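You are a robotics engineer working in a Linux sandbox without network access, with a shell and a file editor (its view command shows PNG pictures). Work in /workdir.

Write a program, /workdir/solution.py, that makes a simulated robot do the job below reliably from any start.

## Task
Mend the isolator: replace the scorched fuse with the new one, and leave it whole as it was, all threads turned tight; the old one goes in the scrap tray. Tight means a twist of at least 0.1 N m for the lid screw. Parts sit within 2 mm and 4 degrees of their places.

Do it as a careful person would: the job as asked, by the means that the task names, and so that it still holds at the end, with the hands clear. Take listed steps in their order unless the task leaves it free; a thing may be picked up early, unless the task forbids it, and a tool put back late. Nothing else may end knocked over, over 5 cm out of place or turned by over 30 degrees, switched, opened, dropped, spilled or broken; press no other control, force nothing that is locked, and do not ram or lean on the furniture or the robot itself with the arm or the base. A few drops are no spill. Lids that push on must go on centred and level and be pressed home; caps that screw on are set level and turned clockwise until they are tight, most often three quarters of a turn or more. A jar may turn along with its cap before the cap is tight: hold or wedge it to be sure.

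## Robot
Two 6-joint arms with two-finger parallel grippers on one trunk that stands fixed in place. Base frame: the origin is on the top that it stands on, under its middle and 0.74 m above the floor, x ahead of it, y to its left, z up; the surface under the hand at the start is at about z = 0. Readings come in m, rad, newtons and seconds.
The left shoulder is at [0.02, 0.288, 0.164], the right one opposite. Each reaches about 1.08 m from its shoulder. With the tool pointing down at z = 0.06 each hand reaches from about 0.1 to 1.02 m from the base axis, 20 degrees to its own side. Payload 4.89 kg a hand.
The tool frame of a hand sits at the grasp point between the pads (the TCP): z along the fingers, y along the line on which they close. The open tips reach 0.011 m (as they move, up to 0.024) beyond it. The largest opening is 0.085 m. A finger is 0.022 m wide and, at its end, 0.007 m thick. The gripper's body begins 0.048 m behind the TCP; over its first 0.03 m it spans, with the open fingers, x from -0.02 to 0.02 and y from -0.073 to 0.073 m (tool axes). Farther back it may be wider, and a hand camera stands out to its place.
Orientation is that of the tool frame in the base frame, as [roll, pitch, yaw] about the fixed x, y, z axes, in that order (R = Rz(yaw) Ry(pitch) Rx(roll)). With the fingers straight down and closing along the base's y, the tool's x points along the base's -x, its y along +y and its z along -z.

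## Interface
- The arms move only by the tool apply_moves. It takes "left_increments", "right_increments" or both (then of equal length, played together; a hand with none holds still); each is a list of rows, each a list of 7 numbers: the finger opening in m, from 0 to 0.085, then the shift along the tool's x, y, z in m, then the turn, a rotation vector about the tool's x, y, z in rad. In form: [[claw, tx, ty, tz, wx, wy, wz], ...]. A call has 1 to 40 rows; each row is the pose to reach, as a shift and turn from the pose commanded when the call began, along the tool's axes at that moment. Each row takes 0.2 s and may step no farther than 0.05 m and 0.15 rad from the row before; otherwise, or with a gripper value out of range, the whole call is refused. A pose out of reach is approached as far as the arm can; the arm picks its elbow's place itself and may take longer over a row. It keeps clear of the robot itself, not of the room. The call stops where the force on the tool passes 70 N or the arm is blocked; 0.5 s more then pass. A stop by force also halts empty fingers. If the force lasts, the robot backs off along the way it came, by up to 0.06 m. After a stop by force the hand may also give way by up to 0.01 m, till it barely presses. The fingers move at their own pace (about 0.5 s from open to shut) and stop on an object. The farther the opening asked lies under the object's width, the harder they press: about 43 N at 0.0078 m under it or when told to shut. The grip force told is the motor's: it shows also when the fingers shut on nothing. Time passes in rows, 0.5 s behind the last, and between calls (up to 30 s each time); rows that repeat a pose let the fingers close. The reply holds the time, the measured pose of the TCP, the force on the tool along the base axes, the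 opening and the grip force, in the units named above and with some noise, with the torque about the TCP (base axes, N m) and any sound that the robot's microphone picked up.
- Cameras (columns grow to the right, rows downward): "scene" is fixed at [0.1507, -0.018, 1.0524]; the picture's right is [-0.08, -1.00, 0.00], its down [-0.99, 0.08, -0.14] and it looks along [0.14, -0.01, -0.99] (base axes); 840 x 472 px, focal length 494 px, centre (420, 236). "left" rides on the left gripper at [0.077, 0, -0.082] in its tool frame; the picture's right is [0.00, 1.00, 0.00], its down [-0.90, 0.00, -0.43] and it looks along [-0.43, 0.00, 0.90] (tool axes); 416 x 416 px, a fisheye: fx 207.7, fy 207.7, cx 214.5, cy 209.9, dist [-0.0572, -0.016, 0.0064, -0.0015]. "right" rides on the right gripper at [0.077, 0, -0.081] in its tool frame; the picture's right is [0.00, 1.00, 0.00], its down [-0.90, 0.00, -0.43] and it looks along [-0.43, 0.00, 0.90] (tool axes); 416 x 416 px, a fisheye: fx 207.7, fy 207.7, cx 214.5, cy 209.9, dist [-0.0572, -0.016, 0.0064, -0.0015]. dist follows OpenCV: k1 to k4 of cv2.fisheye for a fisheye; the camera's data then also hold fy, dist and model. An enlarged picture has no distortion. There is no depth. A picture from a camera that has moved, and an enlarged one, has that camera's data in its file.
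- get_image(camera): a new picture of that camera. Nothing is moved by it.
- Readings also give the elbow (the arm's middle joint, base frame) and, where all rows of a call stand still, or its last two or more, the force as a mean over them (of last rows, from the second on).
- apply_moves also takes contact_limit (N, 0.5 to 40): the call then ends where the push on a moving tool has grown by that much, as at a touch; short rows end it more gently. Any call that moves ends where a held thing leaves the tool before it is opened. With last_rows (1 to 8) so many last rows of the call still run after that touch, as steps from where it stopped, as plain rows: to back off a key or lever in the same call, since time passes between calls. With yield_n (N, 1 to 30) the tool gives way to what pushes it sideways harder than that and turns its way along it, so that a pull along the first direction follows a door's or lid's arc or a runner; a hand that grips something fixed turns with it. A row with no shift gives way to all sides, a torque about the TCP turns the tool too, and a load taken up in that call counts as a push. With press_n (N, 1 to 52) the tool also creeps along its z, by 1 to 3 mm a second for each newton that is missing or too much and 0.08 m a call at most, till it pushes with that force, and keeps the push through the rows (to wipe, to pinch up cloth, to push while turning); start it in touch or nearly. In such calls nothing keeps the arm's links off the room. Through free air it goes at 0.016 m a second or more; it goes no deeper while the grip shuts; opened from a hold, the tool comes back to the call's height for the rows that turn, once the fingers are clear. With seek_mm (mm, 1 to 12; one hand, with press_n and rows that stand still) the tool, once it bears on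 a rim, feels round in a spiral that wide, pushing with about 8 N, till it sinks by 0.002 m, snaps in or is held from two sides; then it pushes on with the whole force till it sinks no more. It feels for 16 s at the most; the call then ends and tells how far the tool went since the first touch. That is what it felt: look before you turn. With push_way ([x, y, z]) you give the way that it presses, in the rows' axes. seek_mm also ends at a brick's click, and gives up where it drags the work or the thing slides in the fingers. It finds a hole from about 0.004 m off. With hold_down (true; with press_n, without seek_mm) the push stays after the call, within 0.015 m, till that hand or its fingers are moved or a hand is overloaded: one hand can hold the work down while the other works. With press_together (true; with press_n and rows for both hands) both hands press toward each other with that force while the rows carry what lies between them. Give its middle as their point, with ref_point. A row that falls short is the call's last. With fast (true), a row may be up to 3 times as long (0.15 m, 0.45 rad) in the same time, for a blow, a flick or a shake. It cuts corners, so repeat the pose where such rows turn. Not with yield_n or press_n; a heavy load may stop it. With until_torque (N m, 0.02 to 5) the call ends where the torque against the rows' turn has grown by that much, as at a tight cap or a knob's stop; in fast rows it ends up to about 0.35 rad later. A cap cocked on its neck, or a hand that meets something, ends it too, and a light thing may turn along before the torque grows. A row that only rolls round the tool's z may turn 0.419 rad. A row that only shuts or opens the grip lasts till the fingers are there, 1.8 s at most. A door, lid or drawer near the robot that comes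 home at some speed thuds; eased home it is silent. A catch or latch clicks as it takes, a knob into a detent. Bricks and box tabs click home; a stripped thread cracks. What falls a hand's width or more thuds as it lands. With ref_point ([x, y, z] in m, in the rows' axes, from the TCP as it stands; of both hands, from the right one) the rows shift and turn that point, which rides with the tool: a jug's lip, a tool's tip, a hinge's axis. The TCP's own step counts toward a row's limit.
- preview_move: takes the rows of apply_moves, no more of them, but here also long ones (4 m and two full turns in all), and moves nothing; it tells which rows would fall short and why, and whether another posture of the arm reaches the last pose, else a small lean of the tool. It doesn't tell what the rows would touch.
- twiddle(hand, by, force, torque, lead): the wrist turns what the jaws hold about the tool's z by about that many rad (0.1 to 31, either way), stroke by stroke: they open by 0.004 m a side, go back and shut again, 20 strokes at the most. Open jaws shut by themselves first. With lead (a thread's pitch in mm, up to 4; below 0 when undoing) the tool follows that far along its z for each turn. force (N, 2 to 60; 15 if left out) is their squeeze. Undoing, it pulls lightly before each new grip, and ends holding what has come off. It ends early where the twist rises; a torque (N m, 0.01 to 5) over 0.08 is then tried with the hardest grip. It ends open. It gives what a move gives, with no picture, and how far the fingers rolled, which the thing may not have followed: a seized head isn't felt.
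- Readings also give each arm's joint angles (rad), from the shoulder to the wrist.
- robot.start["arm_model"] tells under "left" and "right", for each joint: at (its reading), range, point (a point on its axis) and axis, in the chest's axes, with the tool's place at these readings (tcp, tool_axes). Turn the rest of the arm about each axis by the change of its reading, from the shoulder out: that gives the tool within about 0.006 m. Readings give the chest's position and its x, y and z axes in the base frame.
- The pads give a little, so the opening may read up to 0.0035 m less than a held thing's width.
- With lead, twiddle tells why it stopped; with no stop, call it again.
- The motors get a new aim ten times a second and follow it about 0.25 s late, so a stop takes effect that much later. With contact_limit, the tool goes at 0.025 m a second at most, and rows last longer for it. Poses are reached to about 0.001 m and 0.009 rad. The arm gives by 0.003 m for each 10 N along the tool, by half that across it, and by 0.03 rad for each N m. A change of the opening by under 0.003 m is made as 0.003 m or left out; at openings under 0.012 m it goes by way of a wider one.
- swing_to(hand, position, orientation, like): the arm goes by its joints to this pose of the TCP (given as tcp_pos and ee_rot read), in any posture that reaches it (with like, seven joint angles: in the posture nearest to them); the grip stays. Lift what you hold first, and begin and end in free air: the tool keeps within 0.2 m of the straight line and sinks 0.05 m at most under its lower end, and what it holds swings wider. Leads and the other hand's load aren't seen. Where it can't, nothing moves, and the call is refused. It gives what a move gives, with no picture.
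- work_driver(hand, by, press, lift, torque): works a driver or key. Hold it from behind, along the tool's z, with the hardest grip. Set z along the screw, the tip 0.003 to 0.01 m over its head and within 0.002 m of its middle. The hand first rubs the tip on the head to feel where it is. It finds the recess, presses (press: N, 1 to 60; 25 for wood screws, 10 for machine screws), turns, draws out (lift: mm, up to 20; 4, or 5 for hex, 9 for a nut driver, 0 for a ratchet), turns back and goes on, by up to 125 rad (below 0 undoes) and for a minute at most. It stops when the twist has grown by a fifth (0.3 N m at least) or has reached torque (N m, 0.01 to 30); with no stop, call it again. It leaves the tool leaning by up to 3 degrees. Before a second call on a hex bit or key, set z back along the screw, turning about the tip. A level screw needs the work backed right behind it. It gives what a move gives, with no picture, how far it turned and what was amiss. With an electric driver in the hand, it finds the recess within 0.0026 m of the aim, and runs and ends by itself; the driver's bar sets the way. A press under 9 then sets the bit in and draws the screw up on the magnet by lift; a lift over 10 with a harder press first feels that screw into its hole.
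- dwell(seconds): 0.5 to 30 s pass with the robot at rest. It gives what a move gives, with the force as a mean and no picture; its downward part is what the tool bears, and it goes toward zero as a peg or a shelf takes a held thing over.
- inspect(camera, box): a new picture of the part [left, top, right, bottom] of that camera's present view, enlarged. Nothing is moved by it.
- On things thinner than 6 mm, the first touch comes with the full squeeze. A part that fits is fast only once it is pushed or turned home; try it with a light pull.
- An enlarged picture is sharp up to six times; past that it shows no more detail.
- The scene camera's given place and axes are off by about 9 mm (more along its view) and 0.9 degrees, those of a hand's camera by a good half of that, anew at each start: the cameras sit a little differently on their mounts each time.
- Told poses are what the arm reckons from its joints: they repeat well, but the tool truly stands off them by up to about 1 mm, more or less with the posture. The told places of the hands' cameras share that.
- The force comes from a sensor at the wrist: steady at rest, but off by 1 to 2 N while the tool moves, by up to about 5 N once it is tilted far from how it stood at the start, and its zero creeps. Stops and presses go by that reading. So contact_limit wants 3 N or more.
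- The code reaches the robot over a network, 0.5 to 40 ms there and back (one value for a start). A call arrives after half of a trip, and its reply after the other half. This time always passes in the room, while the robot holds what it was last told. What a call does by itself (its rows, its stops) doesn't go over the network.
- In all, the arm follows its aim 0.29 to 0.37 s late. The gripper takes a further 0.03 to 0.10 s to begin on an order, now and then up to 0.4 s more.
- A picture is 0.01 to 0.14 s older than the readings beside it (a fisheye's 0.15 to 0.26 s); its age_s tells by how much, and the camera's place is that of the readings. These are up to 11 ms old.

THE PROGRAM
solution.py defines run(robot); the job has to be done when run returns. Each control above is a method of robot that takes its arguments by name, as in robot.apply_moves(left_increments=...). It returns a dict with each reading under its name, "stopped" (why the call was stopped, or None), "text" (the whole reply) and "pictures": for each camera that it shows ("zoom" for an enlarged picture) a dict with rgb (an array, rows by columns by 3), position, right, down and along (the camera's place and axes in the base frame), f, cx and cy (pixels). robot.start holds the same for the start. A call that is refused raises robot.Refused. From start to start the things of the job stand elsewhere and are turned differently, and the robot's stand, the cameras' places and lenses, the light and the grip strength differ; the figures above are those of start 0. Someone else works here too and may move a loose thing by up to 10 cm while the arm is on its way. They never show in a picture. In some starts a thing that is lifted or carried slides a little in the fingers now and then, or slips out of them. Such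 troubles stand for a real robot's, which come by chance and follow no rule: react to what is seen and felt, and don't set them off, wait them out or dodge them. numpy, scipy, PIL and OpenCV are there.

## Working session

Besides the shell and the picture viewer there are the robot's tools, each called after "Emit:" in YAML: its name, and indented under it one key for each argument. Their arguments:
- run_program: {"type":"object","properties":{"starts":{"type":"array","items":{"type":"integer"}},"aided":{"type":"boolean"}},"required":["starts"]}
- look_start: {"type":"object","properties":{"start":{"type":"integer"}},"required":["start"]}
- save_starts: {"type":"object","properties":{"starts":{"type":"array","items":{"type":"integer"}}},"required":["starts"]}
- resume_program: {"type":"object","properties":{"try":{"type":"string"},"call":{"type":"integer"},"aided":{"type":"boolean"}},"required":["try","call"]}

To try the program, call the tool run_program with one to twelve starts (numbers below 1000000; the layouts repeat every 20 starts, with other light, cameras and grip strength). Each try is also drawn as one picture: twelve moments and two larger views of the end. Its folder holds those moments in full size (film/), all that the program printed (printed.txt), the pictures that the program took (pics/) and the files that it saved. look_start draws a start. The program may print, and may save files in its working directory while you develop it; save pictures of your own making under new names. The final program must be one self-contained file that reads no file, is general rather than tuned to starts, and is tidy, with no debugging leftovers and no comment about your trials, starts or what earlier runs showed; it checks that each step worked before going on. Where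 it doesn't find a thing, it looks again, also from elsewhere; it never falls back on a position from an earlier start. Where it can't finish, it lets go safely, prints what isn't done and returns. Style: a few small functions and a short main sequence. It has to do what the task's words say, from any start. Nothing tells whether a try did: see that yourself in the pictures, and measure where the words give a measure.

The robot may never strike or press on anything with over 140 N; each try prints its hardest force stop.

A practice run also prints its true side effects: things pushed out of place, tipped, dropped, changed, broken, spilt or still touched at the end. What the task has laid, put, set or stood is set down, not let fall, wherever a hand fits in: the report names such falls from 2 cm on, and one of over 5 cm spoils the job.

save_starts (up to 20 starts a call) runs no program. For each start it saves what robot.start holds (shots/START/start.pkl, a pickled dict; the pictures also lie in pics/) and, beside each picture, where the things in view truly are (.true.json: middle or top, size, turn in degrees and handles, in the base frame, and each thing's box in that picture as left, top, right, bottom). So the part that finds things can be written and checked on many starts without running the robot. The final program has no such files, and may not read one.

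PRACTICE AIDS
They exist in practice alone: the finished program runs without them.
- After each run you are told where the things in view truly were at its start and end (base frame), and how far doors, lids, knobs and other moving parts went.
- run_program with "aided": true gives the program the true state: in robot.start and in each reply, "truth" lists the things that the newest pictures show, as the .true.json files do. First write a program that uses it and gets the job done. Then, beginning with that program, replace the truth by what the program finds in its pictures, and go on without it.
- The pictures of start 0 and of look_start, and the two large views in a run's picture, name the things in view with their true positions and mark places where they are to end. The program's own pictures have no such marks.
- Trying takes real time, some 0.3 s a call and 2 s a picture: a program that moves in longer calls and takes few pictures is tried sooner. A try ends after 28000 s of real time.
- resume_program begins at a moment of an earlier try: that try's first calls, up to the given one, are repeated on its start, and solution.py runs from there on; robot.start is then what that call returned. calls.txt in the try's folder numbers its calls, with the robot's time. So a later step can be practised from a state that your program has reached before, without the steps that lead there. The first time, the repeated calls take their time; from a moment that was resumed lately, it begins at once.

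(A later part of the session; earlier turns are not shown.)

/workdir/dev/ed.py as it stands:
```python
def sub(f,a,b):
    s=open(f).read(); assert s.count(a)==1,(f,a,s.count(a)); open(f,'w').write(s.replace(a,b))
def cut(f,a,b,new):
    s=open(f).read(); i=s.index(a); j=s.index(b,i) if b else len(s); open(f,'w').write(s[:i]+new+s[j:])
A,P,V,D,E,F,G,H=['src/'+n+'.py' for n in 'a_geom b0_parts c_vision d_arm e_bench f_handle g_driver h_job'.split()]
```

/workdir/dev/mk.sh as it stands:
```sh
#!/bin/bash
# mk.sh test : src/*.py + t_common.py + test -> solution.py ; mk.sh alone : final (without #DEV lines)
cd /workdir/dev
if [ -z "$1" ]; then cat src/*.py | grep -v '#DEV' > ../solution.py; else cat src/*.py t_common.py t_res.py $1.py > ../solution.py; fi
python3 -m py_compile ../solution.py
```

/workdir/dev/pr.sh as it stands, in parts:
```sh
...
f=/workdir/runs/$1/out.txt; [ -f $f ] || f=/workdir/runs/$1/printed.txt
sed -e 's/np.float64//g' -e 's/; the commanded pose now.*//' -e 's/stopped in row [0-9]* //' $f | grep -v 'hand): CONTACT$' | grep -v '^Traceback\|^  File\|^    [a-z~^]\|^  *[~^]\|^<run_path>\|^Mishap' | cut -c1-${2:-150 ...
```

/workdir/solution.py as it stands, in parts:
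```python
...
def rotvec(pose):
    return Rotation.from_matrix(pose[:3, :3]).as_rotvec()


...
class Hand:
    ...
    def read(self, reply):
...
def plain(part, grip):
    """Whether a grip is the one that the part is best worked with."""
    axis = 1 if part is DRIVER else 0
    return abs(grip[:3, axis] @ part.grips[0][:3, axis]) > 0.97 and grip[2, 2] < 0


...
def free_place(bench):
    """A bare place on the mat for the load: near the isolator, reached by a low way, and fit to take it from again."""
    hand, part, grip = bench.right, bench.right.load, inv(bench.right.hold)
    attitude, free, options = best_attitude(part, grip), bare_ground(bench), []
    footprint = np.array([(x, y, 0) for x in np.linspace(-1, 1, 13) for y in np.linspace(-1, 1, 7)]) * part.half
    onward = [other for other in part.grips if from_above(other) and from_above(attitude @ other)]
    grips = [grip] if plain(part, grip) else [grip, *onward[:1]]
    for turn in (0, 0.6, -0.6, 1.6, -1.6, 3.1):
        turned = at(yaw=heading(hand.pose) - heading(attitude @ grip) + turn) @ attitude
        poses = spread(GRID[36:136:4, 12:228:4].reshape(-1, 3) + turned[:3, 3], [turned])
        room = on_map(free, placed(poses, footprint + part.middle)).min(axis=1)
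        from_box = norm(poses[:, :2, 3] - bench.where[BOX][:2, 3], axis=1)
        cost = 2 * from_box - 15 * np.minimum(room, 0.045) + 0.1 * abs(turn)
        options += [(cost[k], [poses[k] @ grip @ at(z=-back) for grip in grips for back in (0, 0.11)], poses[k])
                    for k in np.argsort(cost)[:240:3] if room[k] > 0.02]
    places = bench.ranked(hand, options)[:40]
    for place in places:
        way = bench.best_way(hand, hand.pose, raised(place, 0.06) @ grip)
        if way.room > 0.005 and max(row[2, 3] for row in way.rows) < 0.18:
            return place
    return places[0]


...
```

Emit:
run_program:
  starts: [5050,3230,515,406,411,504]
  aided: true

```text
start 5050: the program ran to its end; ended at 1876 s after 1292 calls; force stops 0; side effects: none; picture: runs/064_start5050/film.png
truly, at the start (base frame, m): isolator middle [0.231, -0.092, 0.026], turned -71.0 degrees; isolator lid middle [0.237, -0.09, 0.059], turned -71.0 degrees; new fuse middle [0.446, -0.255, 0.011], turned -97.0 degrees; lid screw middle [0.208, -0.007, 0.049], turned -71.0 degrees; lid screw middle [0.266, -0.173, 0.049], turned -71.0 degrees; orange service plug middle [0.253, -0.135, 0.057], turned -71.0 degrees; scrap top [0.32, 0.135, 0.004], turned -88.0 degrees; leaflet middle [0.652, -0.007, 0.133], turned -87.0 degrees; fuse rest middle [0.35, -0.305, 0.009], turned -87.0 degrees; electric cross screwdriver middle [0.238, -0.466, 0.159], turned -109.0 degrees; way bar (green end pushed in: it drives in; red: o middle [0.234, -0.464, 0.108], slid to 0.005 (shut -0.005, open 0.005); screw stand middle [0.265, -0.305, 0.009], turned -92.0 degrees; electric cross screwdriver shaft middle [0.239, -0.466, 0.055], turned to -0.0 degrees (shut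 0.0, open 360.0); tool block middle [0.239, -0.466, 0.035], turned -109.0 degrees; scrap tray middle [0.32, 0.135, 0.011], turned -88.0 degrees; return tags bin middle [0.695, 0.41, 0.04], turned -88.0 degrees
truly, at the end (base frame, m): isolator middle [0.231, -0.094, 0.026], turned -71.0 degrees; yellow fuse guard middle [0.227, -0.063, 0.037], turned -71.0 degrees; isolator lid middle [0.51, -0.43, 0.013], turned -71.0 degrees; new fuse middle [0.446, -0.255, 0.011], turned -97.0 degrees; lid screw middle [0.481, -0.347, 0.011], turned 163.0 degrees; lid screw middle [0.539, -0.513, 0.011], turned -164.0 degrees; orange service plug middle [0.37, -0.07, 0.027], turned -71.0 degrees; scrap top [0.32, 0.135, 0.004], turned -88.0 degrees; fuse rest middle [0.35, -0.305, 0.009], turned -87.0 degrees; electric cross screwdriver shaft middle [0.24, -0.465, 0.055], turned to 5777.8 degrees (shut 0.0, open 360.0); electric cross screwdriver middle [0.24, -0.463, 0.159], turned -109.0 degrees; tool block middle [0.239, -0.466, 0.035], turned -109.0 degrees; screw stand middle [0.265, -0.305, 0.009], turned -92.0 degrees; leaflet middle [0.652, -0.007, 0.133], turned -87.0 degrees
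truly, parts that move: way bar (green end pushed in: it drives in; red: o slides from -5 (shut) to 5 (open) mm: 5 at the start, -5 to 5 on the way, -5 at the end; electric cross screwdriver shaft turns from 0 (shut) to 360 (open) degrees: -0 at the start, -0 to 5777.8 on the way, 5777.8 at the end
['== end'] ['short [ 3.1 -1.   0.6]', 'astray', 'choose 0.01 [ 0.2339 -0.08    0.145 ]', 'choose 0.01 [ 0.2341 -0.0815  0.145 ]'] == end

start 3230: the program ran to its end; ended at 2195 s after 1564 calls; force stops 0; side effects: none; picture: runs/064_start3230/film.png
truly, at the start (base frame, m): isolator middle [0.231, -0.092, 0.026], turned -71.0 degrees; isolator lid middle [0.237, -0.09, 0.059], turned -71.0 degrees; new fuse middle [0.446, -0.255, 0.011], turned -97.0 degrees; lid screw middle [0.208, -0.007, 0.049], turned -71.0 degrees; lid screw middle [0.266, -0.173, 0.049], turned -71.0 degrees; orange service plug middle [0.253, -0.135, 0.057], turned -71.0 degrees; scrap top [0.32, 0.135, 0.004], turned -88.0 degrees; leaflet middle [0.652, -0.007, 0.133], turned -87.0 degrees; fuse rest middle [0.35, -0.305, 0.009], turned -87.0 degrees; electric cross screwdriver middle [0.238, -0.466, 0.159], turned -109.0 degrees; way bar (green end pushed in: it drives in; red: o middle [0.234, -0.464, 0.108], slid to 0.005 (shut -0.005, open 0.005); screw stand middle [0.265, -0.305, 0.009], turned -92.0 degrees; electric cross screwdriver shaft middle [0.239, -0.466, 0.055], turned to -0.0 degrees (shut 0.0, open 360.0); tool block middle [0.239, -0.466, 0.035], turned -109.0 degrees; scrap tray middle [0.32, 0.135, 0.011], turned -88.0 degrees; return tags bin middle [0.695, 0.41, 0.04], turned -88.0 degrees
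truly, at the end (base frame, m): isolator middle [0.235, -0.095, 0.026], turned -72.0 degrees; yellow fuse guard middle [0.231, -0.065, 0.037], turned -73.0 degrees; isolator lid middle [0.53, -0.371, 0.013], turned -107.0 degrees; new fuse middle [0.446, -0.255, 0.011], turned -97.0 degrees; lid screw middle [0.556, -0.286, 0.011], turned -109.0 degrees; lid screw middle [0.505, -0.455, 0.011], turned -125.0 degrees; orange service plug middle [0.37, -0.069, 0.027], turned -71.0 degrees; scrap top [0.32, 0.135, 0.004], turned -88.0 degrees; fuse rest middle [0.35, -0.305, 0.009], turned -87.0 degrees; screw stand middle [0.265, -0.305, 0.009], turned -92.0 degrees; tool block middle [0.239, -0.466, 0.035], turned -109.0 degrees; leaflet middle [0.652, -0.007, 0.133], turned -87.0 degrees
truly, parts that move: way bar (green end pushed in: it drives in; red: o slides from -5 (shut) to 5 (open) mm: 5 at the start, -5 to 5 on the way, -5 at the end; electric cross screwdriver shaft turns from 0 (shut) to 360 (open) degrees: -0 at the start, -0 to 5877.1 on the way, 5877.1 at the end
['== end'] ['choose 0.01 [ 0.2336 -0.0802  0.145 ]', 'choose 0.01 [ 0.2331 -0.08    0.145 ]', 'choose 0.01 [ 0.2335 -0.0807  0.145 ]', 'short [-0.0595 -0.8275 -2.9025]', 'choose 0.01 [ 0.2336 -0.0803  0.145 ]'] == end

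start 515: the program ran to its end; ended at 1594 s after 1181 calls; force stops 0; side effects: none; picture: runs/064_start515/film.png
truly, at the start (base frame, m): isolator middle [0.354, -0.095, 0.026], turned -108.0 degrees; isolator lid middle [0.36, -0.097, 0.059], turned -108.0 degrees; new fuse middle [0.422, -0.352, 0.011], turned -177.0 degrees; lid screw middle [0.387, -0.013, 0.049], turned -108.0 degrees; lid screw middle [0.333, -0.181, 0.049], turned -108.0 degrees; orange service plug middle [0.345, -0.143, 0.057], turned -108.0 degrees; scrap top [0.32, 0.135, 0.004], turned -88.0 degrees; electric cross screwdriver middle [0.421, -0.46, 0.159], turned -77.0 degrees; way bar (green end pushed in: it drives in; red: o middle [0.416, -0.461, 0.108], slid to 0.005 (shut -0.005, open 0.005); electric cross screwdriver shaft middle [0.422, -0.46, 0.055], turned to -0.0 degrees (shut 0.0, open 360.0); leaflet middle [0.598, -0.131, 0.133], turned -97.0 degrees; tool block middle [0.422, -0.46, 0.035], turned -77.0 degrees; fuse rest middle [0.35, -0.305, 0.009], turned -87.0 degrees; screw stand middle [0.265, -0.305, 0.009], turned -92.0 degrees; scrap tray middle [0.32, 0.135, 0.011], turned -88.0 degrees; return tags bin middle [0.695, 0.41, 0.04], turned -88.0 degrees
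truly, at the end (base frame, m): isolator middle [0.353, -0.094, 0.026], turned -108.0 degrees; yellow fuse guard middle [0.369, -0.068, 0.037], turned -108.0 degrees; isolator lid middle [0.13, -0.21, 0.013], turned -108.0 degrees; new fuse middle [0.422, -0.352, 0.011], turned -177.0 degrees; lid screw middle [0.157, -0.125, 0.011], turned 18.0 degrees; lid screw middle [0.103, -0.294, 0.011], turned 100.0 degrees; orange service plug middle [0.23, -0.07, 0.027], turned -108.0 degrees; scrap top [0.32, 0.135, 0.004], turned -88.0 degrees; leaflet middle [0.598, -0.131, 0.133], turned -97.0 degrees; fuse rest middle [0.35, -0.305, 0.009], turned -87.0 degrees; scrap tray middle [0.32, 0.135, 0.011], turned -88.0 degrees; screw stand middle [0.265, -0.305, 0.009], turned -92.0 degrees; electric cross screwdriver middle [0.423, -0.461, 0.159], turned -77.0 degrees; electric cross screwdriver shaft middle [0.422, -0.46, 0.055], turned to 6750.6 degrees (shut 0.0, open 360.0); tool block middle [0.422, -0.459, 0.035], turned -77.0 degrees
truly, parts that move: way bar (green end pushed in: it drives in; red: o slides from -5 (shut) to 5 (open) mm: 5 at the start, -5 to 5 on the way, -5 at the end; electric cross screwdriver shaft turns from 0 (shut) to 360 (open) degrees: -0 at the start, -0 to 6750.6 on the way, 6750.6 at the end
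['== end'] ['astray', 'choose 0.01 [ 0.3636 -0.0875  0.145 ]', 'choose 0.01 [ 0.3637 -0.0874  0.145 ]', 'choose 0.01 [ 0.3634 -0.088   0.145 ]', 'choose 0.01 [ 0.3629 -0.0879  0.145 ]'] == end

start 406: the program ran to its end; ended at 1862 s after 1342 calls; force stops 0; side effects: none; picture: runs/064_start406/film.png
truly, at the start (base frame, m): isolator middle [0.153, -0.144, 0.026], turned -102.0 degrees; isolator lid middle [0.16, -0.145, 0.059], turned -102.0 degrees; new fuse middle [0.385, -0.212, 0.011], turned -149.0 degrees; lid screw middle [0.179, -0.059, 0.049], turned -102.0 degrees; orange service plug middle [0.149, -0.192, 0.057], turned -102.0 degrees; scrap top [0.27, 0.085, 0.004], turned -88.0 degrees; electric cross screwdriver middle [0.31, -0.48, 0.159], turned -72.0 degrees; way bar (green end pushed in: it drives in; red: o middle [0.306, -0.481, 0.108], slid to 0.005 (shut -0.005, open 0.005); leaflet middle [0.594, -0.16, 0.133], turned -91.0 degrees; electric cross screwdriver shaft middle [0.311, -0.48, 0.055], turned to -0.0 degrees (shut 0.0, open 360.0); tool block middle [0.311, -0.48, 0.035], turned -72.0 degrees; fuse rest middle [0.3, -0.355, 0.009], turned -87.0 degrees; screw stand middle [0.215, -0.355, 0.009], turned -92.0 degrees; scrap tray middle [0.27, 0.085, 0.011], turned -88.0 degrees
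truly, at the end (base frame, m): isolator middle [0.151, -0.148, 0.026], turned -102.0 degrees; yellow fuse guard middle [0.164, -0.12, 0.037], turned -103.0 degrees; isolator lid middle [0.39, -0.05, 0.013], turned -103.0 degrees; new fuse middle [0.385, -0.212, 0.011], turned -149.0 degrees; lid screw middle [0.409, 0.037, 0.011], turned 92.0 degrees; lid screw middle [0.37, -0.135, 0.011], turned 157.0 degrees; orange service plug middle [0.29, -0.17, 0.027], turned -102.0 degrees; scrap top [0.27, 0.085, 0.004], turned -88.0 degrees; scrap tray middle [0.27, 0.085, 0.011], turned -88.0 degrees; leaflet middle [0.594, -0.16, 0.133], turned -91.0 degrees; fuse rest middle [0.3, -0.355, 0.009], turned -87.0 degrees; screw stand middle [0.215, -0.355, 0.009], turned -92.0 degrees; return tags bin middle [0.645, 0.36, 0.04], turned -88.0 degrees
truly, parts that move: way bar (green end pushed in: it drives in; red: o slides from -5 (shut) to 5 (open) mm: 5 at the start, -5 to 5 on the way, -5 at the end; electric cross screwdriver shaft turns from 0 (shut) to 360 (open) degrees: -0 at the start, -0 to 5690.8 on the way, 5690.8 at the end
['== end'] ['choose 0.01 [ 0.1629 -0.1354  0.145 ]', 'choose 0.01 [ 0.1622 -0.1364  0.145 ]', 'choose 0.01 [ 0.1619 -0.1366  0.145 ]', 'choose 0.01 [ 0.1621 -0.1359  0.145 ]', 'choose 0.01 [ 0.1622 -0.1359  0.145 ]'] == end

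start 411: the program ran to its end; ended at 1861 s after 1273 calls; force stops 0; side effects: none; picture: runs/064_start411/film.png
truly, at the start (base frame, m): isolator middle [0.238, -0.105, 0.026], turned -59.0 degrees; isolator lid middle [0.244, -0.102, 0.059], turned -59.0 degrees; new fuse middle [0.448, -0.35, 0.011], turned 66.0 degrees; lid screw middle [0.199, -0.026, 0.049], turned -59.0 degrees; lid screw middle [0.288, -0.177, 0.049], turned -59.0 degrees; orange service plug middle [0.268, -0.143, 0.057], turned -59.0 degrees; scrap top [0.32, 0.135, 0.004], turned -88.0 degrees; leaflet middle [0.629, -0.151, 0.133], turned -99.0 degrees; electric cross screwdriver middle [0.27, -0.485, 0.159], turned -91.0 degrees; scrap tray middle [0.32, 0.135, 0.011], turned -88.0 degrees; way bar (green end pushed in: it drives in; red: o middle [0.266, -0.485, 0.108], slid to 0.005 (shut -0.005, open 0.005)
truly, at the end (base frame, m): isolator middle [0.238, -0.108, 0.026], turned -59.0 degrees; yellow fuse guard middle [0.229, -0.079, 0.037], turned -59.0 degrees; isolator lid middle [0.49, 0.19, 0.013], turned -60.0 degrees; new fuse middle [0.448, -0.35, 0.011], turned 66.0 degrees; lid screw middle [0.445, 0.266, 0.011], turned -92.0 degrees; lid screw middle [0.534, 0.115, 0.011], turned -139.0 degrees; orange service plug middle [0.371, -0.05, 0.027], turned -60.0 degrees; scrap top [0.32, 0.135, 0.004], turned -88.0 degrees; scrap tray middle [0.32, 0.135, 0.011], turned -88.0 degrees; return tags bin middle [0.695, 0.41, 0.04], turned -88.0 degrees; leaflet middle [0.629, -0.151, 0.133], turned -99.0 degrees
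truly, parts that move: way bar (green end pushed in: it drives in; red: o slides from -5 (shut) to 5 (open) mm: 5 at the start, -5 to 5 on the way, -5 at the end; electric cross screwdriver shaft turns from 0 (shut) to 360 (open) degrees: -0 at the start, -0 to 5775.7 on the way, 5775.7 at the end
['== end'] ['choose 0.01 [ 0.2386 -0.0939  0.145 ]', 'short [ 1.9838 -0.882   2.1998]', 'choose 0.01 [ 0.2397 -0.0944  0.145 ]', 'astray', 'choose 0.01 [ 0.2387 -0.0943  0.145 ]'] == end

start 504: the program ran to its end; ended at 2026 s after 1393 calls; force stops 0; side effects: none; picture: runs/064_start504/film.png
truly, at the start (base frame, m): isolator middle [0.17, -0.165, 0.026], turned -103.0 degrees; isolator lid middle [0.176, -0.167, 0.059], turned -103.0 degrees; new fuse middle [0.373, -0.278, 0.011], turned -36.0 degrees; lid screw middle [0.195, -0.081, 0.049], turned -103.0 degrees; lid screw middle [0.157, -0.252, 0.049], turned -103.0 degrees; orange service plug middle [0.166, -0.213, 0.057], turned -103.0 degrees; scrap top [0.32, 0.085, 0.004], turned -88.0 degrees; leaflet middle [0.615, -0.08, 0.133], turned -93.0 degrees; electric cross screwdriver middle [0.205, -0.509, 0.159], turned -89.0 degrees; scrap tray middle [0.32, 0.085, 0.011], turned -88.0 degrees; way bar (green end pushed in: it drives in; red: o middle [0.2, -0.509, 0.108], slid to 0.005 (shut -0.005, open 0.005); fuse rest middle [0.35, -0.355, 0.009], turned -87.0 degrees; electric cross screwdriver shaft middle [0.206, -0.509, 0.055], turned to -0.0 degrees (shut 0.0, open 360.0); tool block middle [0.206, -0.509, 0.035], turned -89.0 degrees; screw stand middle [0.265, -0.355, 0.009], turned -92.0 degrees
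truly, at the end (base frame, m): isolator middle [0.169, -0.162, 0.026], turned -104.0 degrees; yellow fuse guard middle [0.182, -0.135, 0.037], turned -104.0 degrees; isolator lid middle [0.471, -0.47, 0.013], turned -104.0 degrees; new fuse middle [0.373, -0.278, 0.011], turned -36.0 degrees; lid screw middle [0.491, -0.383, 0.011], turned 130.0 degrees; lid screw middle [0.449, -0.554, 0.011], turned -85.0 degrees; orange service plug middle [0.31, -0.169, 0.027], turned -103.0 degrees; scrap top [0.32, 0.085, 0.004], turned -88.0 degrees; fuse rest middle [0.35, -0.355, 0.009], turned -87.0 degrees; screw stand middle [0.265, -0.355, 0.009], turned -92.0 degrees; tool block middle [0.206, -0.509, 0.035], turned -89.0 degrees; leaflet middle [0.615, -0.08, 0.133], turned -93.0 degrees
truly, parts that move: way bar (green end pushed in: it drives in; red: o slides from -5 (shut) to 5 (open) mm: 5 at the start, -5 to 5 on the way, -5 at the end; electric cross screwdriver shaft turns from 0 (shut) to 360 (open) degrees: -0 at the start, -143.4 to 7152.4 on the way, 7152.4 at the end
['== end'] ['choose 0.01 [ 0.1781 -0.158   0.145 ]', 'astray', 'choose 0.01 [ 0.1778 -0.1584  0.145 ]', 'choose 0.01 [ 0.1782 -0.1544  0.145 ]', 'choose 0.01 [ 0.178  -0.1547  0.145 ]'] == end
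```

```bash
cd /workdir/dev; cp final_058.py ../solution.py; cat > pc.sh <<'E'
for f in /workdir/runs/$1_*/out.txt; do echo "$(basename $(dirname $f))"; grep -E "@@|!!|weight ([6-9]|[1-9][0-9])" $f | grep -v -E "!! (tight|choose|short)" | tr -s ' ' | sed 's/, /,/g; s/ \[(0.059,0),(0.053,0),(0.053,0)\]//; s/@@ //; s/ True /:/; s/!! //; s/the lid does not come out/STUCK/' | cut -c1-70 | tr '\n' ';'; echo; done
E
bash pc.sh 064
```

```text
064_start3230
0:47;1:39;2:44;3:46;4:58;5:39;6:49;7:34;8:46;astray;9:159;10:36;11:46;12:59;astray;13:72;astray;14:206;15:38;
064_start406
0:45;1:48;2:33;3:38;4:38;5:35;6:34;7:38;8:47;9:47;10:45;11:38;12:47;astray;13:73;astray; weight 11.4;mishap 1123 1522 STUCK; weight 6.9;mishap 1142 1564 STUCK;14:118;mishap 1241 1718 something slipped out of the fingers;15:90;
064_start411
0:45;1:38;2:60;3:37;astray;4:70;5:45;6:33;7:35;8:49;9:43;10:38;astray; weight 12.6;mishap 938 1365 STUCK;11:112;12:35;13:38;14:33;15:38;
064_start504
0:33;1:39;astray;2:192;3:56;4:39;5:38;6:47;astray;7:74;8:36;9:38;10:49;11:39;12:50;13:39;14:39;15:39;
064_start5050
0:47;1:39;2:37;3:49;astray;4:71;5:42;6:39;7:105;8:36;9:34;10:39;11:39;12:52;13:39;14:45;15:37;
064_start515
astray;0:147;1:36;2:35;3:29;4:44;5:33;6:32;7:40;8:48;9:38;10:38;11:34;astray;mishap 1168 1581 there is no room for the arm;mishap 1171 1584 there is no room for the arm;mishap 1174 1588 there is no room for the arm;mishap 1177 1591 there is no room for the arm;mishap 1180 1594 there is no room for the arm;12 False 194 [(0.013,0),(0.011,0),(0.011,0)];
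```

```bash
cd /workdir/dev; cmp final_058.py ../solution.py && echo "solution is final_058"; sed -n "/== cycle 12 /,/@@ 12 /p" ../runs/064_start515/out.txt | grep -v -E "^ +(head|bias|settled|T )" | tr -s ' ' | sed 's/stopped in row//; s/(right hand)//' | cut -c1-110 | awk '/dip/{n++; next} {if(n) print " dips", n; n=0; print}'; cat src/e_bench.py; sed -n '1,/^class Hand/p' src/d_arm.py
```

```text
solution is final_058
== cycle 12 987
!! choose 0.01 [ 0.3616 -0.0885 0.145 ]
 sight isolator [ 0.1619 -0.7386] [0.1 0.85 0.87]
 sight lid [ 0.9903 -0.8208] [0.43 0.75 0.8 ]
grasp [997 t1404] r p[0.4883 0.2392 0.0352] F[-0.1 0.1 -0.4] M[-0.03 -0.04 0.04] gap 0.012
 gauge lid [ 0.13 0.67 0.67 0.67 -0.15 0.42] [-0.6 -0.6 -0. ]
 dips 2
 [1027 t1436]  4 : CONTACT
 touched [-1.572 -0.0701 5.6402] [-2.7 1.3 -0.9]
 stand [ 0.75 -1.15] 0.98
 stand [2.15 1.75] 0.98
 pressed [-1.412 -0.603 4.4901] [-5. -3.6 6. ]
 stand [1.35 0.15] 0.97
 stand [0.95 1.95] 0.98
 pressed [-1.1428 -0.6497 4.1485] [-6.5 -2.4 4.9]
 stand [1.05 0.85] 0.97
 stand [0.35 1.95] 0.98
 pressed [-0.8136 -0.5993 4.159 ] [-9.8 -0.7 5.9]
 stand [1.15 1.05] 0.96
 stand [0.35 1.55] 0.98
 pressed [-0.436 -0.1679 4.3882] [-10.9 -5.7 6.5]
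 stand [0.75 2.65] 0.96
 stand [-0.45 2.25] 0.98
 pressed [ 1.2962 -0.1828 0.7168] [ -9.2 -11.7 7. ]
 stand [0.85 6.95] 0.75
!! astray
 weight 2.2
 weight 2.1
 weight 1.9
 weight 1.7
 gauge lid [0.01 0.16 0.14 0.05 0.02 0.52] [-3.2 4.1 13.4]
 dips 1
 [1067 t1485]  3 : CONTACT
 dips 9
 touched [ 0.4307 0.4221 18.2495] [ 1. 0.1 -1.7]
 weight 1.5
 weight 2.0
 weight 1.8
 weight 1.7
 gauge lid [ 0.41 0.77 0.75 0.75 -0.15 0.53] [ 0.6 -0.5 -1.2]
 [1164 t1576]  8 : CONTACT
 touched [-0.0507 -0.2619 4.3437] [ 1. 0.2 -1.6]
 sight isolator [0.6276 2.6219] [-0.1 0.83 0.86]
!! choose -0.016 [ 0.1331 -0.2005 0.145 ]
Mishap: there is no room for the arm
!! mishap 1168 1581 there is no room for the arm
 sight isolator [ 0.1978 -0.3163] [0.02 0.86 0.87]
!! choose -0.016 [ 0.1331 -0.2005 0.145 ]
Mishap: there is no room for the arm
!! mishap 1171 1584 there is no room for the arm
!! choose 0.01 [ 0.3626 -0.087 0.145 ]
 sight isolator [-0.148 -0.0446] [-0.01 0.86 0.86]
!! choose -0.016 [ 0.1331 -0.2005 0.145 ]
Mishap: there is no room for the arm
!! mishap 1174 1588 there is no room for the arm
 sight isolator [0.2715 0.0423] [-0. 0.85 0.88]
!! choose -0.016 [ 0.1331 -0.2005 0.145 ]
Mishap: there is no room for the arm
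!! mishap 1177 1591 there is no room for the arm
 sight isolator [-0.0683 -0.0357] [0.01 0.85 0.86]
!! choose -0.016 [ 0.1331 -0.2005 0.145 ]
Mishap: there is no room for the arm
!! mishap 1180 1594 there is no room for the arm
@@ 12 False 194 [(0.013, 0), (0.011, 0), (0.011, 0)]


# ---------------------------------------------------------------- the bench and the ways across it

Way = namedtuple('Way', 'cost room rows')
HIGH = 0.37
LEAFLET_LEAN = (0.4, 0, 0)
UPPER_ARM_MARGIN = 0.018
REST = {'right': down(0.37, -0.3, HIGH), 'left': down(0.38, 0.47, HIGH)}


def distance_map(taken):
    return 0.005 * cv2.distanceTransform(np.uint8(1 - taken), cv2.DIST_L2, 5)


def on_map(image, points, outside=0.):
    return sample(image, (points[..., 1::-1] - GRID[0, 0, 1::-1]) / 0.005, outside)


class Bench:
    """The two hands and what is known of the things before them."""

    def __init__(self, robot):
        self.right, self.left = Hand(robot, 'right'), Hand(robot, 'left')
        self.where, self.fitted, self.fallen, self.barred = {}, {PLUG, LID, GUARD, OLD_FUSE}, None, []
        self.free = self.from_tall = np.ones(GRID.shape[:2], np.float32)

    def survey(self, shift=0.):
        """Look over the whole mat; notes its free part and where the tall leaflet stands."""
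        pictures = []
        for y in sorted((-0.45, -0.15, 0.15), reverse=bool(self.right.pose[1, 3] > -0.15)):
            self.travel(self.right, down(0.37 + shift / 2, y + shift, HIGH))
            pictures.append(self.right.wide())
        taken = np.uint8(np.max([picture.likeness('green', GRID, 0) for picture in pictures], axis=0) < 0.5)
        small, large = (cv2.getStructuringElement(cv2.MORPH_ELLIPSE, (size, size)) for size in (33, 49))
        tall = cv2.dilate(cv2.erode(taken, small), large) * taken * (GRID[..., 0] > 0.37)
        self.free, self.from_tall = distance_map(taken), distance_map(tall)
        return pictures

    def clearance(self, hand, pose, ignore=(), moving=False):
        """The least distance of an arm from all else; on the move, its fingers and load count too."""
        shape = arm_shape(hand.side, pose)
        if shape is None:
            return -1.
        tool = carry_balls(pose, np.vstack([GRIPPER, hand.extras()]))
        balls = np.vstack([tool if moving else tool[:len(GRIPPER)], shape.balls])
        centres, radii = balls[:, :3], balls[:, 3]
        from_leaflet = on_map(self.from_tall, centres - np.outer(centres[:, 2], LEAFLET_LEAN), 1.)
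        gaps = [centres[:, 2], box_distance(centres, *POST), np.maximum(from_leaflet, centres[:, 2] - 0.27)]
        gaps += [box_distance(centres, place @ at(*part.middle), part.half)
                 for part, place in self.where.items() if part not in ignore and part is not hand.load]
        other = self.left if hand is self.right else self.right
        other_arm = np.vstack([carry_balls(other.pose, GRIPPER), arm_shape(other.side, other.pose).balls])
        other_arm[len(GRIPPER):len(GRIPPER) + 8, 3] += UPPER_ARM_MARGIN
        from_itself = min(between(tool, shape.balls[:5]) - 0.025, shape.leeway)
        return min((np.min(gaps, axis=0) - radii).min(), between(balls, other_arm), from_itself)

    def best_way(self, hand, start, goal):
        """The shortest way that leaves room."""
        best = Way(np.inf, -1, [])
        for rows in sorted(ways(hand.side, start, goal), key=len):
            if len(rows) < best.cost:
                rooms = np.array([self.clearance(hand, pose, moving=True) for pose in rows])
                way = Way(len(rows) + (np.maximum(0.025 - rooms, 0) ** 2).sum() / 0.004 ** 2, rooms.min(), rows)
                best = min(best, way, key=lambda way: way.cost)
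        return best

    def travel(self, hand, goal):
        """Go to the goal; where no direct way is free, by way of the hand's resting place."""
        way = self.best_way(hand, hand.pose, goal)
        for like in (hand.pose, goal, REST[hand.name]):
            if way.room < 0:
                via = at(*(REST[hand.name] - like)[:3, 3]) @ like
                there, on = self.best_way(hand, hand.pose, via), self.best_way(hand, via, goal)
                detour = Way(there.cost + on.cost, min(there.room, on.room), there.rows + on.rows)
                way = min(way, detour, key=lambda way: way.cost)
        if way.room < 0.005: print('!! tight', round(way.room, 3), goal[:3, 3]) #DEV
        if way.room < -0.02 or not hand.play(way.rows + [goal]):
            raise Failed('the way is blocked')
        if norm(hand.pose[:3, 3] - goal[:3, 3]) > 0.003:
            print('!! short', (hand.pose - goal)[:3, 3] * 1e3) #DEV
            hand.touch(goal, 10)
        if norm(hand.pose[:3, 3] - goal[:3, 3]) > 0.005:
            self.barred.append(goal)
            raise Failed('the arm does not get there')

    def ranked(self, hand, options, ignore=()):
        """Of options (cost, the tool poses it needs, value), the values of those with room for the arm, best first."""
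        rooms = np.array([min(self.clearance(hand, pose, ignore) for pose in poses) for _, poses, _ in options])
        costs = [cost for cost, _, _ in options] + 5. * (rooms < 0) - 40 * np.minimum(rooms, 0.03)
        costs += [5 * sum(np.allclose(pose, barred, atol=0.04) for pose in poses for barred in self.barred)
                  for _, poses, _ in options]
        order = np.argsort(costs, kind='stable')
        if len(order) and rooms[order[0]] < 0.01: print('!! choose', rooms[order[0]].round(3), options[order[0]][1][0][:3, 3]) #DEV
        if not np.any(rooms > -0.008):
            raise Failed('there is no room for the arm')
        return [options[k][2] for k in order if rooms[k] > -0.008]

    def choose(self, hand, options, ignore=()):
        return self.ranked(hand, options, ignore)[0]


def ways(side, start, goal):
    """Lists of rows to the goal: up to some level, across and down."""
    for level in (0, 0.12, 0.17, 0.23, 0.3, HIGH, 0.45):
        over = [raised(pose, max(0, level - pose[2, 3])) for pose in (start, goal)]
        if all(arm_shape(side, pose) for pose in over) and not 0 < level <= min(start[2, 3], goal[2, 3]):
            for bulge in (None, 0, 0.06, 0.15):
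                yield line(start, over[0]) + sweep(side, *over, bulge) + line(over[1], goal)


def carry_balls(pose, balls):
    return np.c_[carry(pose, balls[:, :3]), balls[:, 3]]


def between(balls, others):
    return (norm(balls[:, None, :3] - others[:, :3], axis=2) - balls[:, 3:] - others[:, 3]).min()


# ---------------------------------------------------------------- arms

WRIST = (0, 0, -0.242)
Shape = namedtuple('Shape', 'swing roll balls leeway')


def arm_shape(side, pose):
    """Swing angle, wrist roll, link spheres and the joints' leeway (a length) at a tool pose; None if out of reach."""
    base, z = np.array([0.06, -0.42 * side, 0.164]), pose[:3, 2]
    wrist = carry(pose, WRIST)
    dx, dy, _ = wrist - base
    if np.hypot(dx, dy) < 0.14:
        return None
    swing = np.arctan2(dy, dx) - side * np.arcsin(0.134 / np.hypot(dx, dy))
    out = np.array([np.cos(swing), np.sin(swing), 0])
    inward = side * np.cross(UP, out)
    link = -side * np.cross(inward, z)
    link /= max(norm(link), 1e-6)
    knuckle = wrist - 0.1 * link
    fore = knuckle - 0.127 * inward
    reach, rise = (fore - base) @ out, (fore - base)[2]
    span = np.hypot(reach, rise)
    if not 0.14 < span < 0.8:
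        return None
    pitch = np.arctan2(rise, reach) + np.arccos((0.425 ** 2 + span ** 2 - 0.392 ** 2) / (0.85 * span))
    elbow = base + 0.425 * (np.cos(pitch) * out + np.sin(pitch) * UP)
    upper_arm, forearm = np.linspace(base, elbow, 7) + 0.145 * inward, np.linspace(elbow, fore, 7)
    centres = np.vstack([base, upper_arm, forearm, knuckle, wrist])
    roll = np.arctan2(pose[:3, 0] @ np.cross(z, link), -pose[:3, 0] @ link)
    leeway = min(0.2 * (3.05 - abs(roll)), np.hypot(dx, dy) - 0.16, span - 0.16, 0.8 - span)
    return Shape(swing, roll, np.c_[centres, np.full(len(centres), 0.065)], leeway)


GRIPPER = np.array([[0, 0.035, -0.06, 0.033], [0, -0.035, -0.06, 0.033], [0, 0, -0.11, 0.047],
                    [0, 0, -0.175, 0.05], [0.08, 0, -0.095, 0.032]])
POST = (at(-0.025, 0, 0.5), np.array([0.095, 0.04, 0.5]))


def box_distance(points, pose, half):
    outside = np.abs(carry(inv(pose), points)) - half
    return norm(np.maximum(outside, 0), axis=1) + np.minimum(outside.max(axis=1), 0)


class Hand:
```

```bash
cd /workdir/dev && python3 - <<'E'
import glob,re,collections
C=collections.Counter()
for f in glob.glob('/workdir/runs/06[34]_*/out.txt'):
    for blk in re.split(r'\n   touched',open(f).read())[1:]:
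        blk=re.split(r'weight|@@|gauge',blk)[0]
        P=re.findall(r'pressed \[([^\]]*)\]',blk)
        if P: C[len(P),'astray' if 'astray' in blk else 'home' if float(P[-1].split()[2])<2 else 'high']+=1
        elif 'astray' in blk: C[0,'astray']+=1
print(sorted(C.items()))
E
cat > e60.py <<'E'
from ed import *
sub(F,"""    grips = [grip] if plain(part, grip) else [grip, *onward[:1]]
""","""    onward.sort(key=lambda other: plain(part, grip) * norm(rotvec(inv(grip) @ other)))
    grips = [grip, *onward[:1]]
""")
E
PYTHONPATH=. python3 e60.py && ./mk.sh t5 && cat dryall.sh && grep -n "screw_heads\|enter_screws\|push_home\|screws_stand" dry.py; (timeout 560 bash dryall.sh '[None]' 2>&1 | cut -c1-150 | tail -24); cp final_058.py ../solution.py
```

```text
[((0, 'astray'), 11), ((1, 'astray'), 10), ((1, 'home'), 145), ((2, 'astray'), 1), ((2, 'home'), 12), ((3, 'home'), 1), ((4, 'home'), 1), ((5, 'astray'), 2), ((5, 'high'), 4), ((5, 'home'), 4)]
python3 dry.py 'range(0,20,2)' "$1" > /tmp/d0 2>&1 & python3 dry.py 'range(1,20,2)' "$1" > /tmp/d1 2>&1; wait; cat /tmp/d0 /tmp/d1 | grep -v 'ok.*\[\]$' | cut -c1-300;  cat /tmp/d0 /tmp/d1 | wc -l
29:Hand.note_look=lambda s:None; sight=lambda b,p:True; run_screw=lambda *a:True; enter_screws=lambda *a:True; fit=lambda pic,pa,place,slack,reach=0:place(0*slack)
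Traceback (most recent call last):
  File "/workdir/dev/dry.py", line 62, in <module>
    for s in eval(ARGS[0]): job(s,seed)
                            ~~~^^^^^^^^
  File "/workdir/dev/dry.py", line 48, in job
    for name,step,*a in STEPS[1:]: CUR['step']=name[:18]; step(b,*a)
                                                          ~~~~^^^^^^
  File "core", line 1445, in install
  File "core", line 1220, in seat
  File "core", line 1185, in screws_stand
TypeError: cannot unpack non-iterable NoneType object
Traceback (most recent call last):
  File "/workdir/dev/dry.py", line 62, in <module>
    for s in eval(ARGS[0]): job(s,seed)
                            ~~~^^^^^^^^
  File "/workdir/dev/dry.py", line 48, in job
    for name,step,*a in STEPS[1:]: CUR['step']=name[:18]; step(b,*a)
                                                          ~~~~^^^^^^
  File "core", line 1445, in install
  File "core", line 1220, in seat
  File "core", line 1185, in screws_stand
TypeError: cannot unpack non-iterable NoneType object
22
```

```bash
cd /workdir/dev && sed -i 's/enter_screws=lambda \*a:True;/enter_screws=screws_stand=lambda *a:True;/' dry.py && ./mk.sh t5 && (timeout 560 bash dryall.sh '[None]' 2>&1 | cut -c1-150 | tail -24); ./mk.sh; rm -rf src_065; cp -r src src_065; cp ../solution.py final_065.py; wc -l ../solution.py; awk 'length>120' ../solution.py; grep -n -E "DEV|SPY|LOG\b|tshow|truth|traceback|\bst\(|open\(" ../solution.py; diff final_058.py ../solution.py | grep '^>' | cut -c3-
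```

```text
19  ok (0, 0.26, 0.029) 13 1682 8s [(1, 'take the guard off', 'lower', 'post12:1[0.33 0.25 0.02]'), (3, 'put the guard back', 'jaws', 'post12:3[0.33 0
20
1474 ../solution.py
        self.claw, self.tare, self.dipped = 0.085, 0., None
    """Pull the load clear: the lid must come without the isolator, which is held down for other parts that resist."""
    inside = apart(hand.held, bench.where[BOX] @ part.home) < 0.02
    if part is LID and inside:
        return all(hand.slide(raised(clear, rise), step=0.002, rest=3) and hand.weight < hand.tare + 6
                   for rise in (0, 0.009, 0.018, 0.027))
    if not hand.touch(clear, 7):
        return True
    if inside:
    if inside:
    return free
    if not pull_free(bench, clear):
        if part is not LID and norm((hand.held - bench.where[BOX] @ part.home)[:3, 3]) < 0.005:
    onward.sort(key=lambda other: plain(part, grip) * norm(rotvec(inv(grip) @ other)))
    grips = [grip, *onward[:1]]
def screw_heads(hand, lid):
    """For each screw of the lid: a close picture, and the pose of its head when it hangs in a lid at that pose."""
    heads = [lid @ at(end * SCREW_X, 0, 0.0115) for end in (1, -1)]
        before = screw_heads(hand, hand.held)
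        after = screw_heads(hand, hand.held)
        if all(still_hangs(*views, 0.96 - 0.003 * attempt) for views in zip(before, after)):
            hand.dipped = hand.held, after
def screws_stand(hand, place):
    """Whether both screws are still in their bosses, where they stop sinking shortly before the lid is home."""
    lid, before = hand.dipped
    sunk = raised(lid, max(hand.held[2, 3], place[2, 3] + 0.0035) - lid[2, 3])
    for (old, old_head), (new, head) in zip(before, screw_heads(hand, sunk)):
        views = new.flattened(head, 0.014), old.flattened(old_head, 0.007)
        match = cv2.matchTemplate(*(cv2.GaussianBlur(view, (0, 0), 12) for view in views), cv2.TM_CCOEFF_NORMED)
        if norm(np.array(cv2.minMaxLoc(match)[3]) / len(match) - 0.5) > 0.25:
            return False
    return True


def push_home(hand, place):
    """Press the load ever harder until it snaps in, or rub it round until it sinks in; False if it is not home."""
    part = hand.load
    for force, radius in ((8, 0), (20, 0.001), (32, 0.0015), (44, 0.002), (52, 0.0025)):
        if part.snaps or not radius:
            hand.press(force)
        else:
            middle = raised(place, hand.held[2, 3] - place[2, 3]) @ inv(hand.hold)
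            hand.press(8, [at(*point) @ middle for point in post(radius, [0])[::3].repeat(2, axis=0)] + [middle] * 3)
        height = hand.held[2, 3] - place[2, 3]
        if part is LID and not screws_stand(hand, place):
            return False
        if height > part.lead - 0.003 or ('snap' in hand.heard if part.snaps else height < 0.0012):
            break
    return -0.006 < height < 0.002 and ('snap' in hand.heard or not part.snaps)


    entered = (height < 0.008 and screws_stand(hand, place)) if part is LID else height < part.lead + 0.002
    if entered and height > -0.005 and push_home(hand, place):
```

```bash
cd /workdir/dev && sed -n 1,62p dry.py | cut -c1-220 | grep -n -i -E "post|obst|OB|worst|near" ; grep '^19' /tmp/d1 | cut -c1-400
```

```text
8:WORST=[]; CUR={}
16:        if c<0.004: WORST.append((round(c*1e3),CUR['step'],[n for n in names if n not in('fplay','slide','caller','touch')][0],why(b,self,p,list(ign)+[self.load])+str(p[:3,3].round(2))))
35:def job(s,seed=None):
36:    b,T=layout(s); CUR.update(b=b,rows=0,hi={},far={}); WORST.clear(); b.right.pose=down(0.37,-0.45,HIGH)
58:    for c,*k in sorted(WORST,reverse=True): w[tuple(k[:2])]=(c,k[2])
62:    for s in eval(ARGS[0]): job(s,seed)
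19  ok (0, 0.26, 0.029) 13 1682 8s [(1, 'take the guard off', 'lower', 'post12:1[0.33 0.25 0.02]'), (3, 'put the guard back', 'jaws', 'post12:3[0.33 0.25 0.03]'), (3, 'put the guard back', 'pinch', 'post12:3[0.33 0.25 0.03]')]
```

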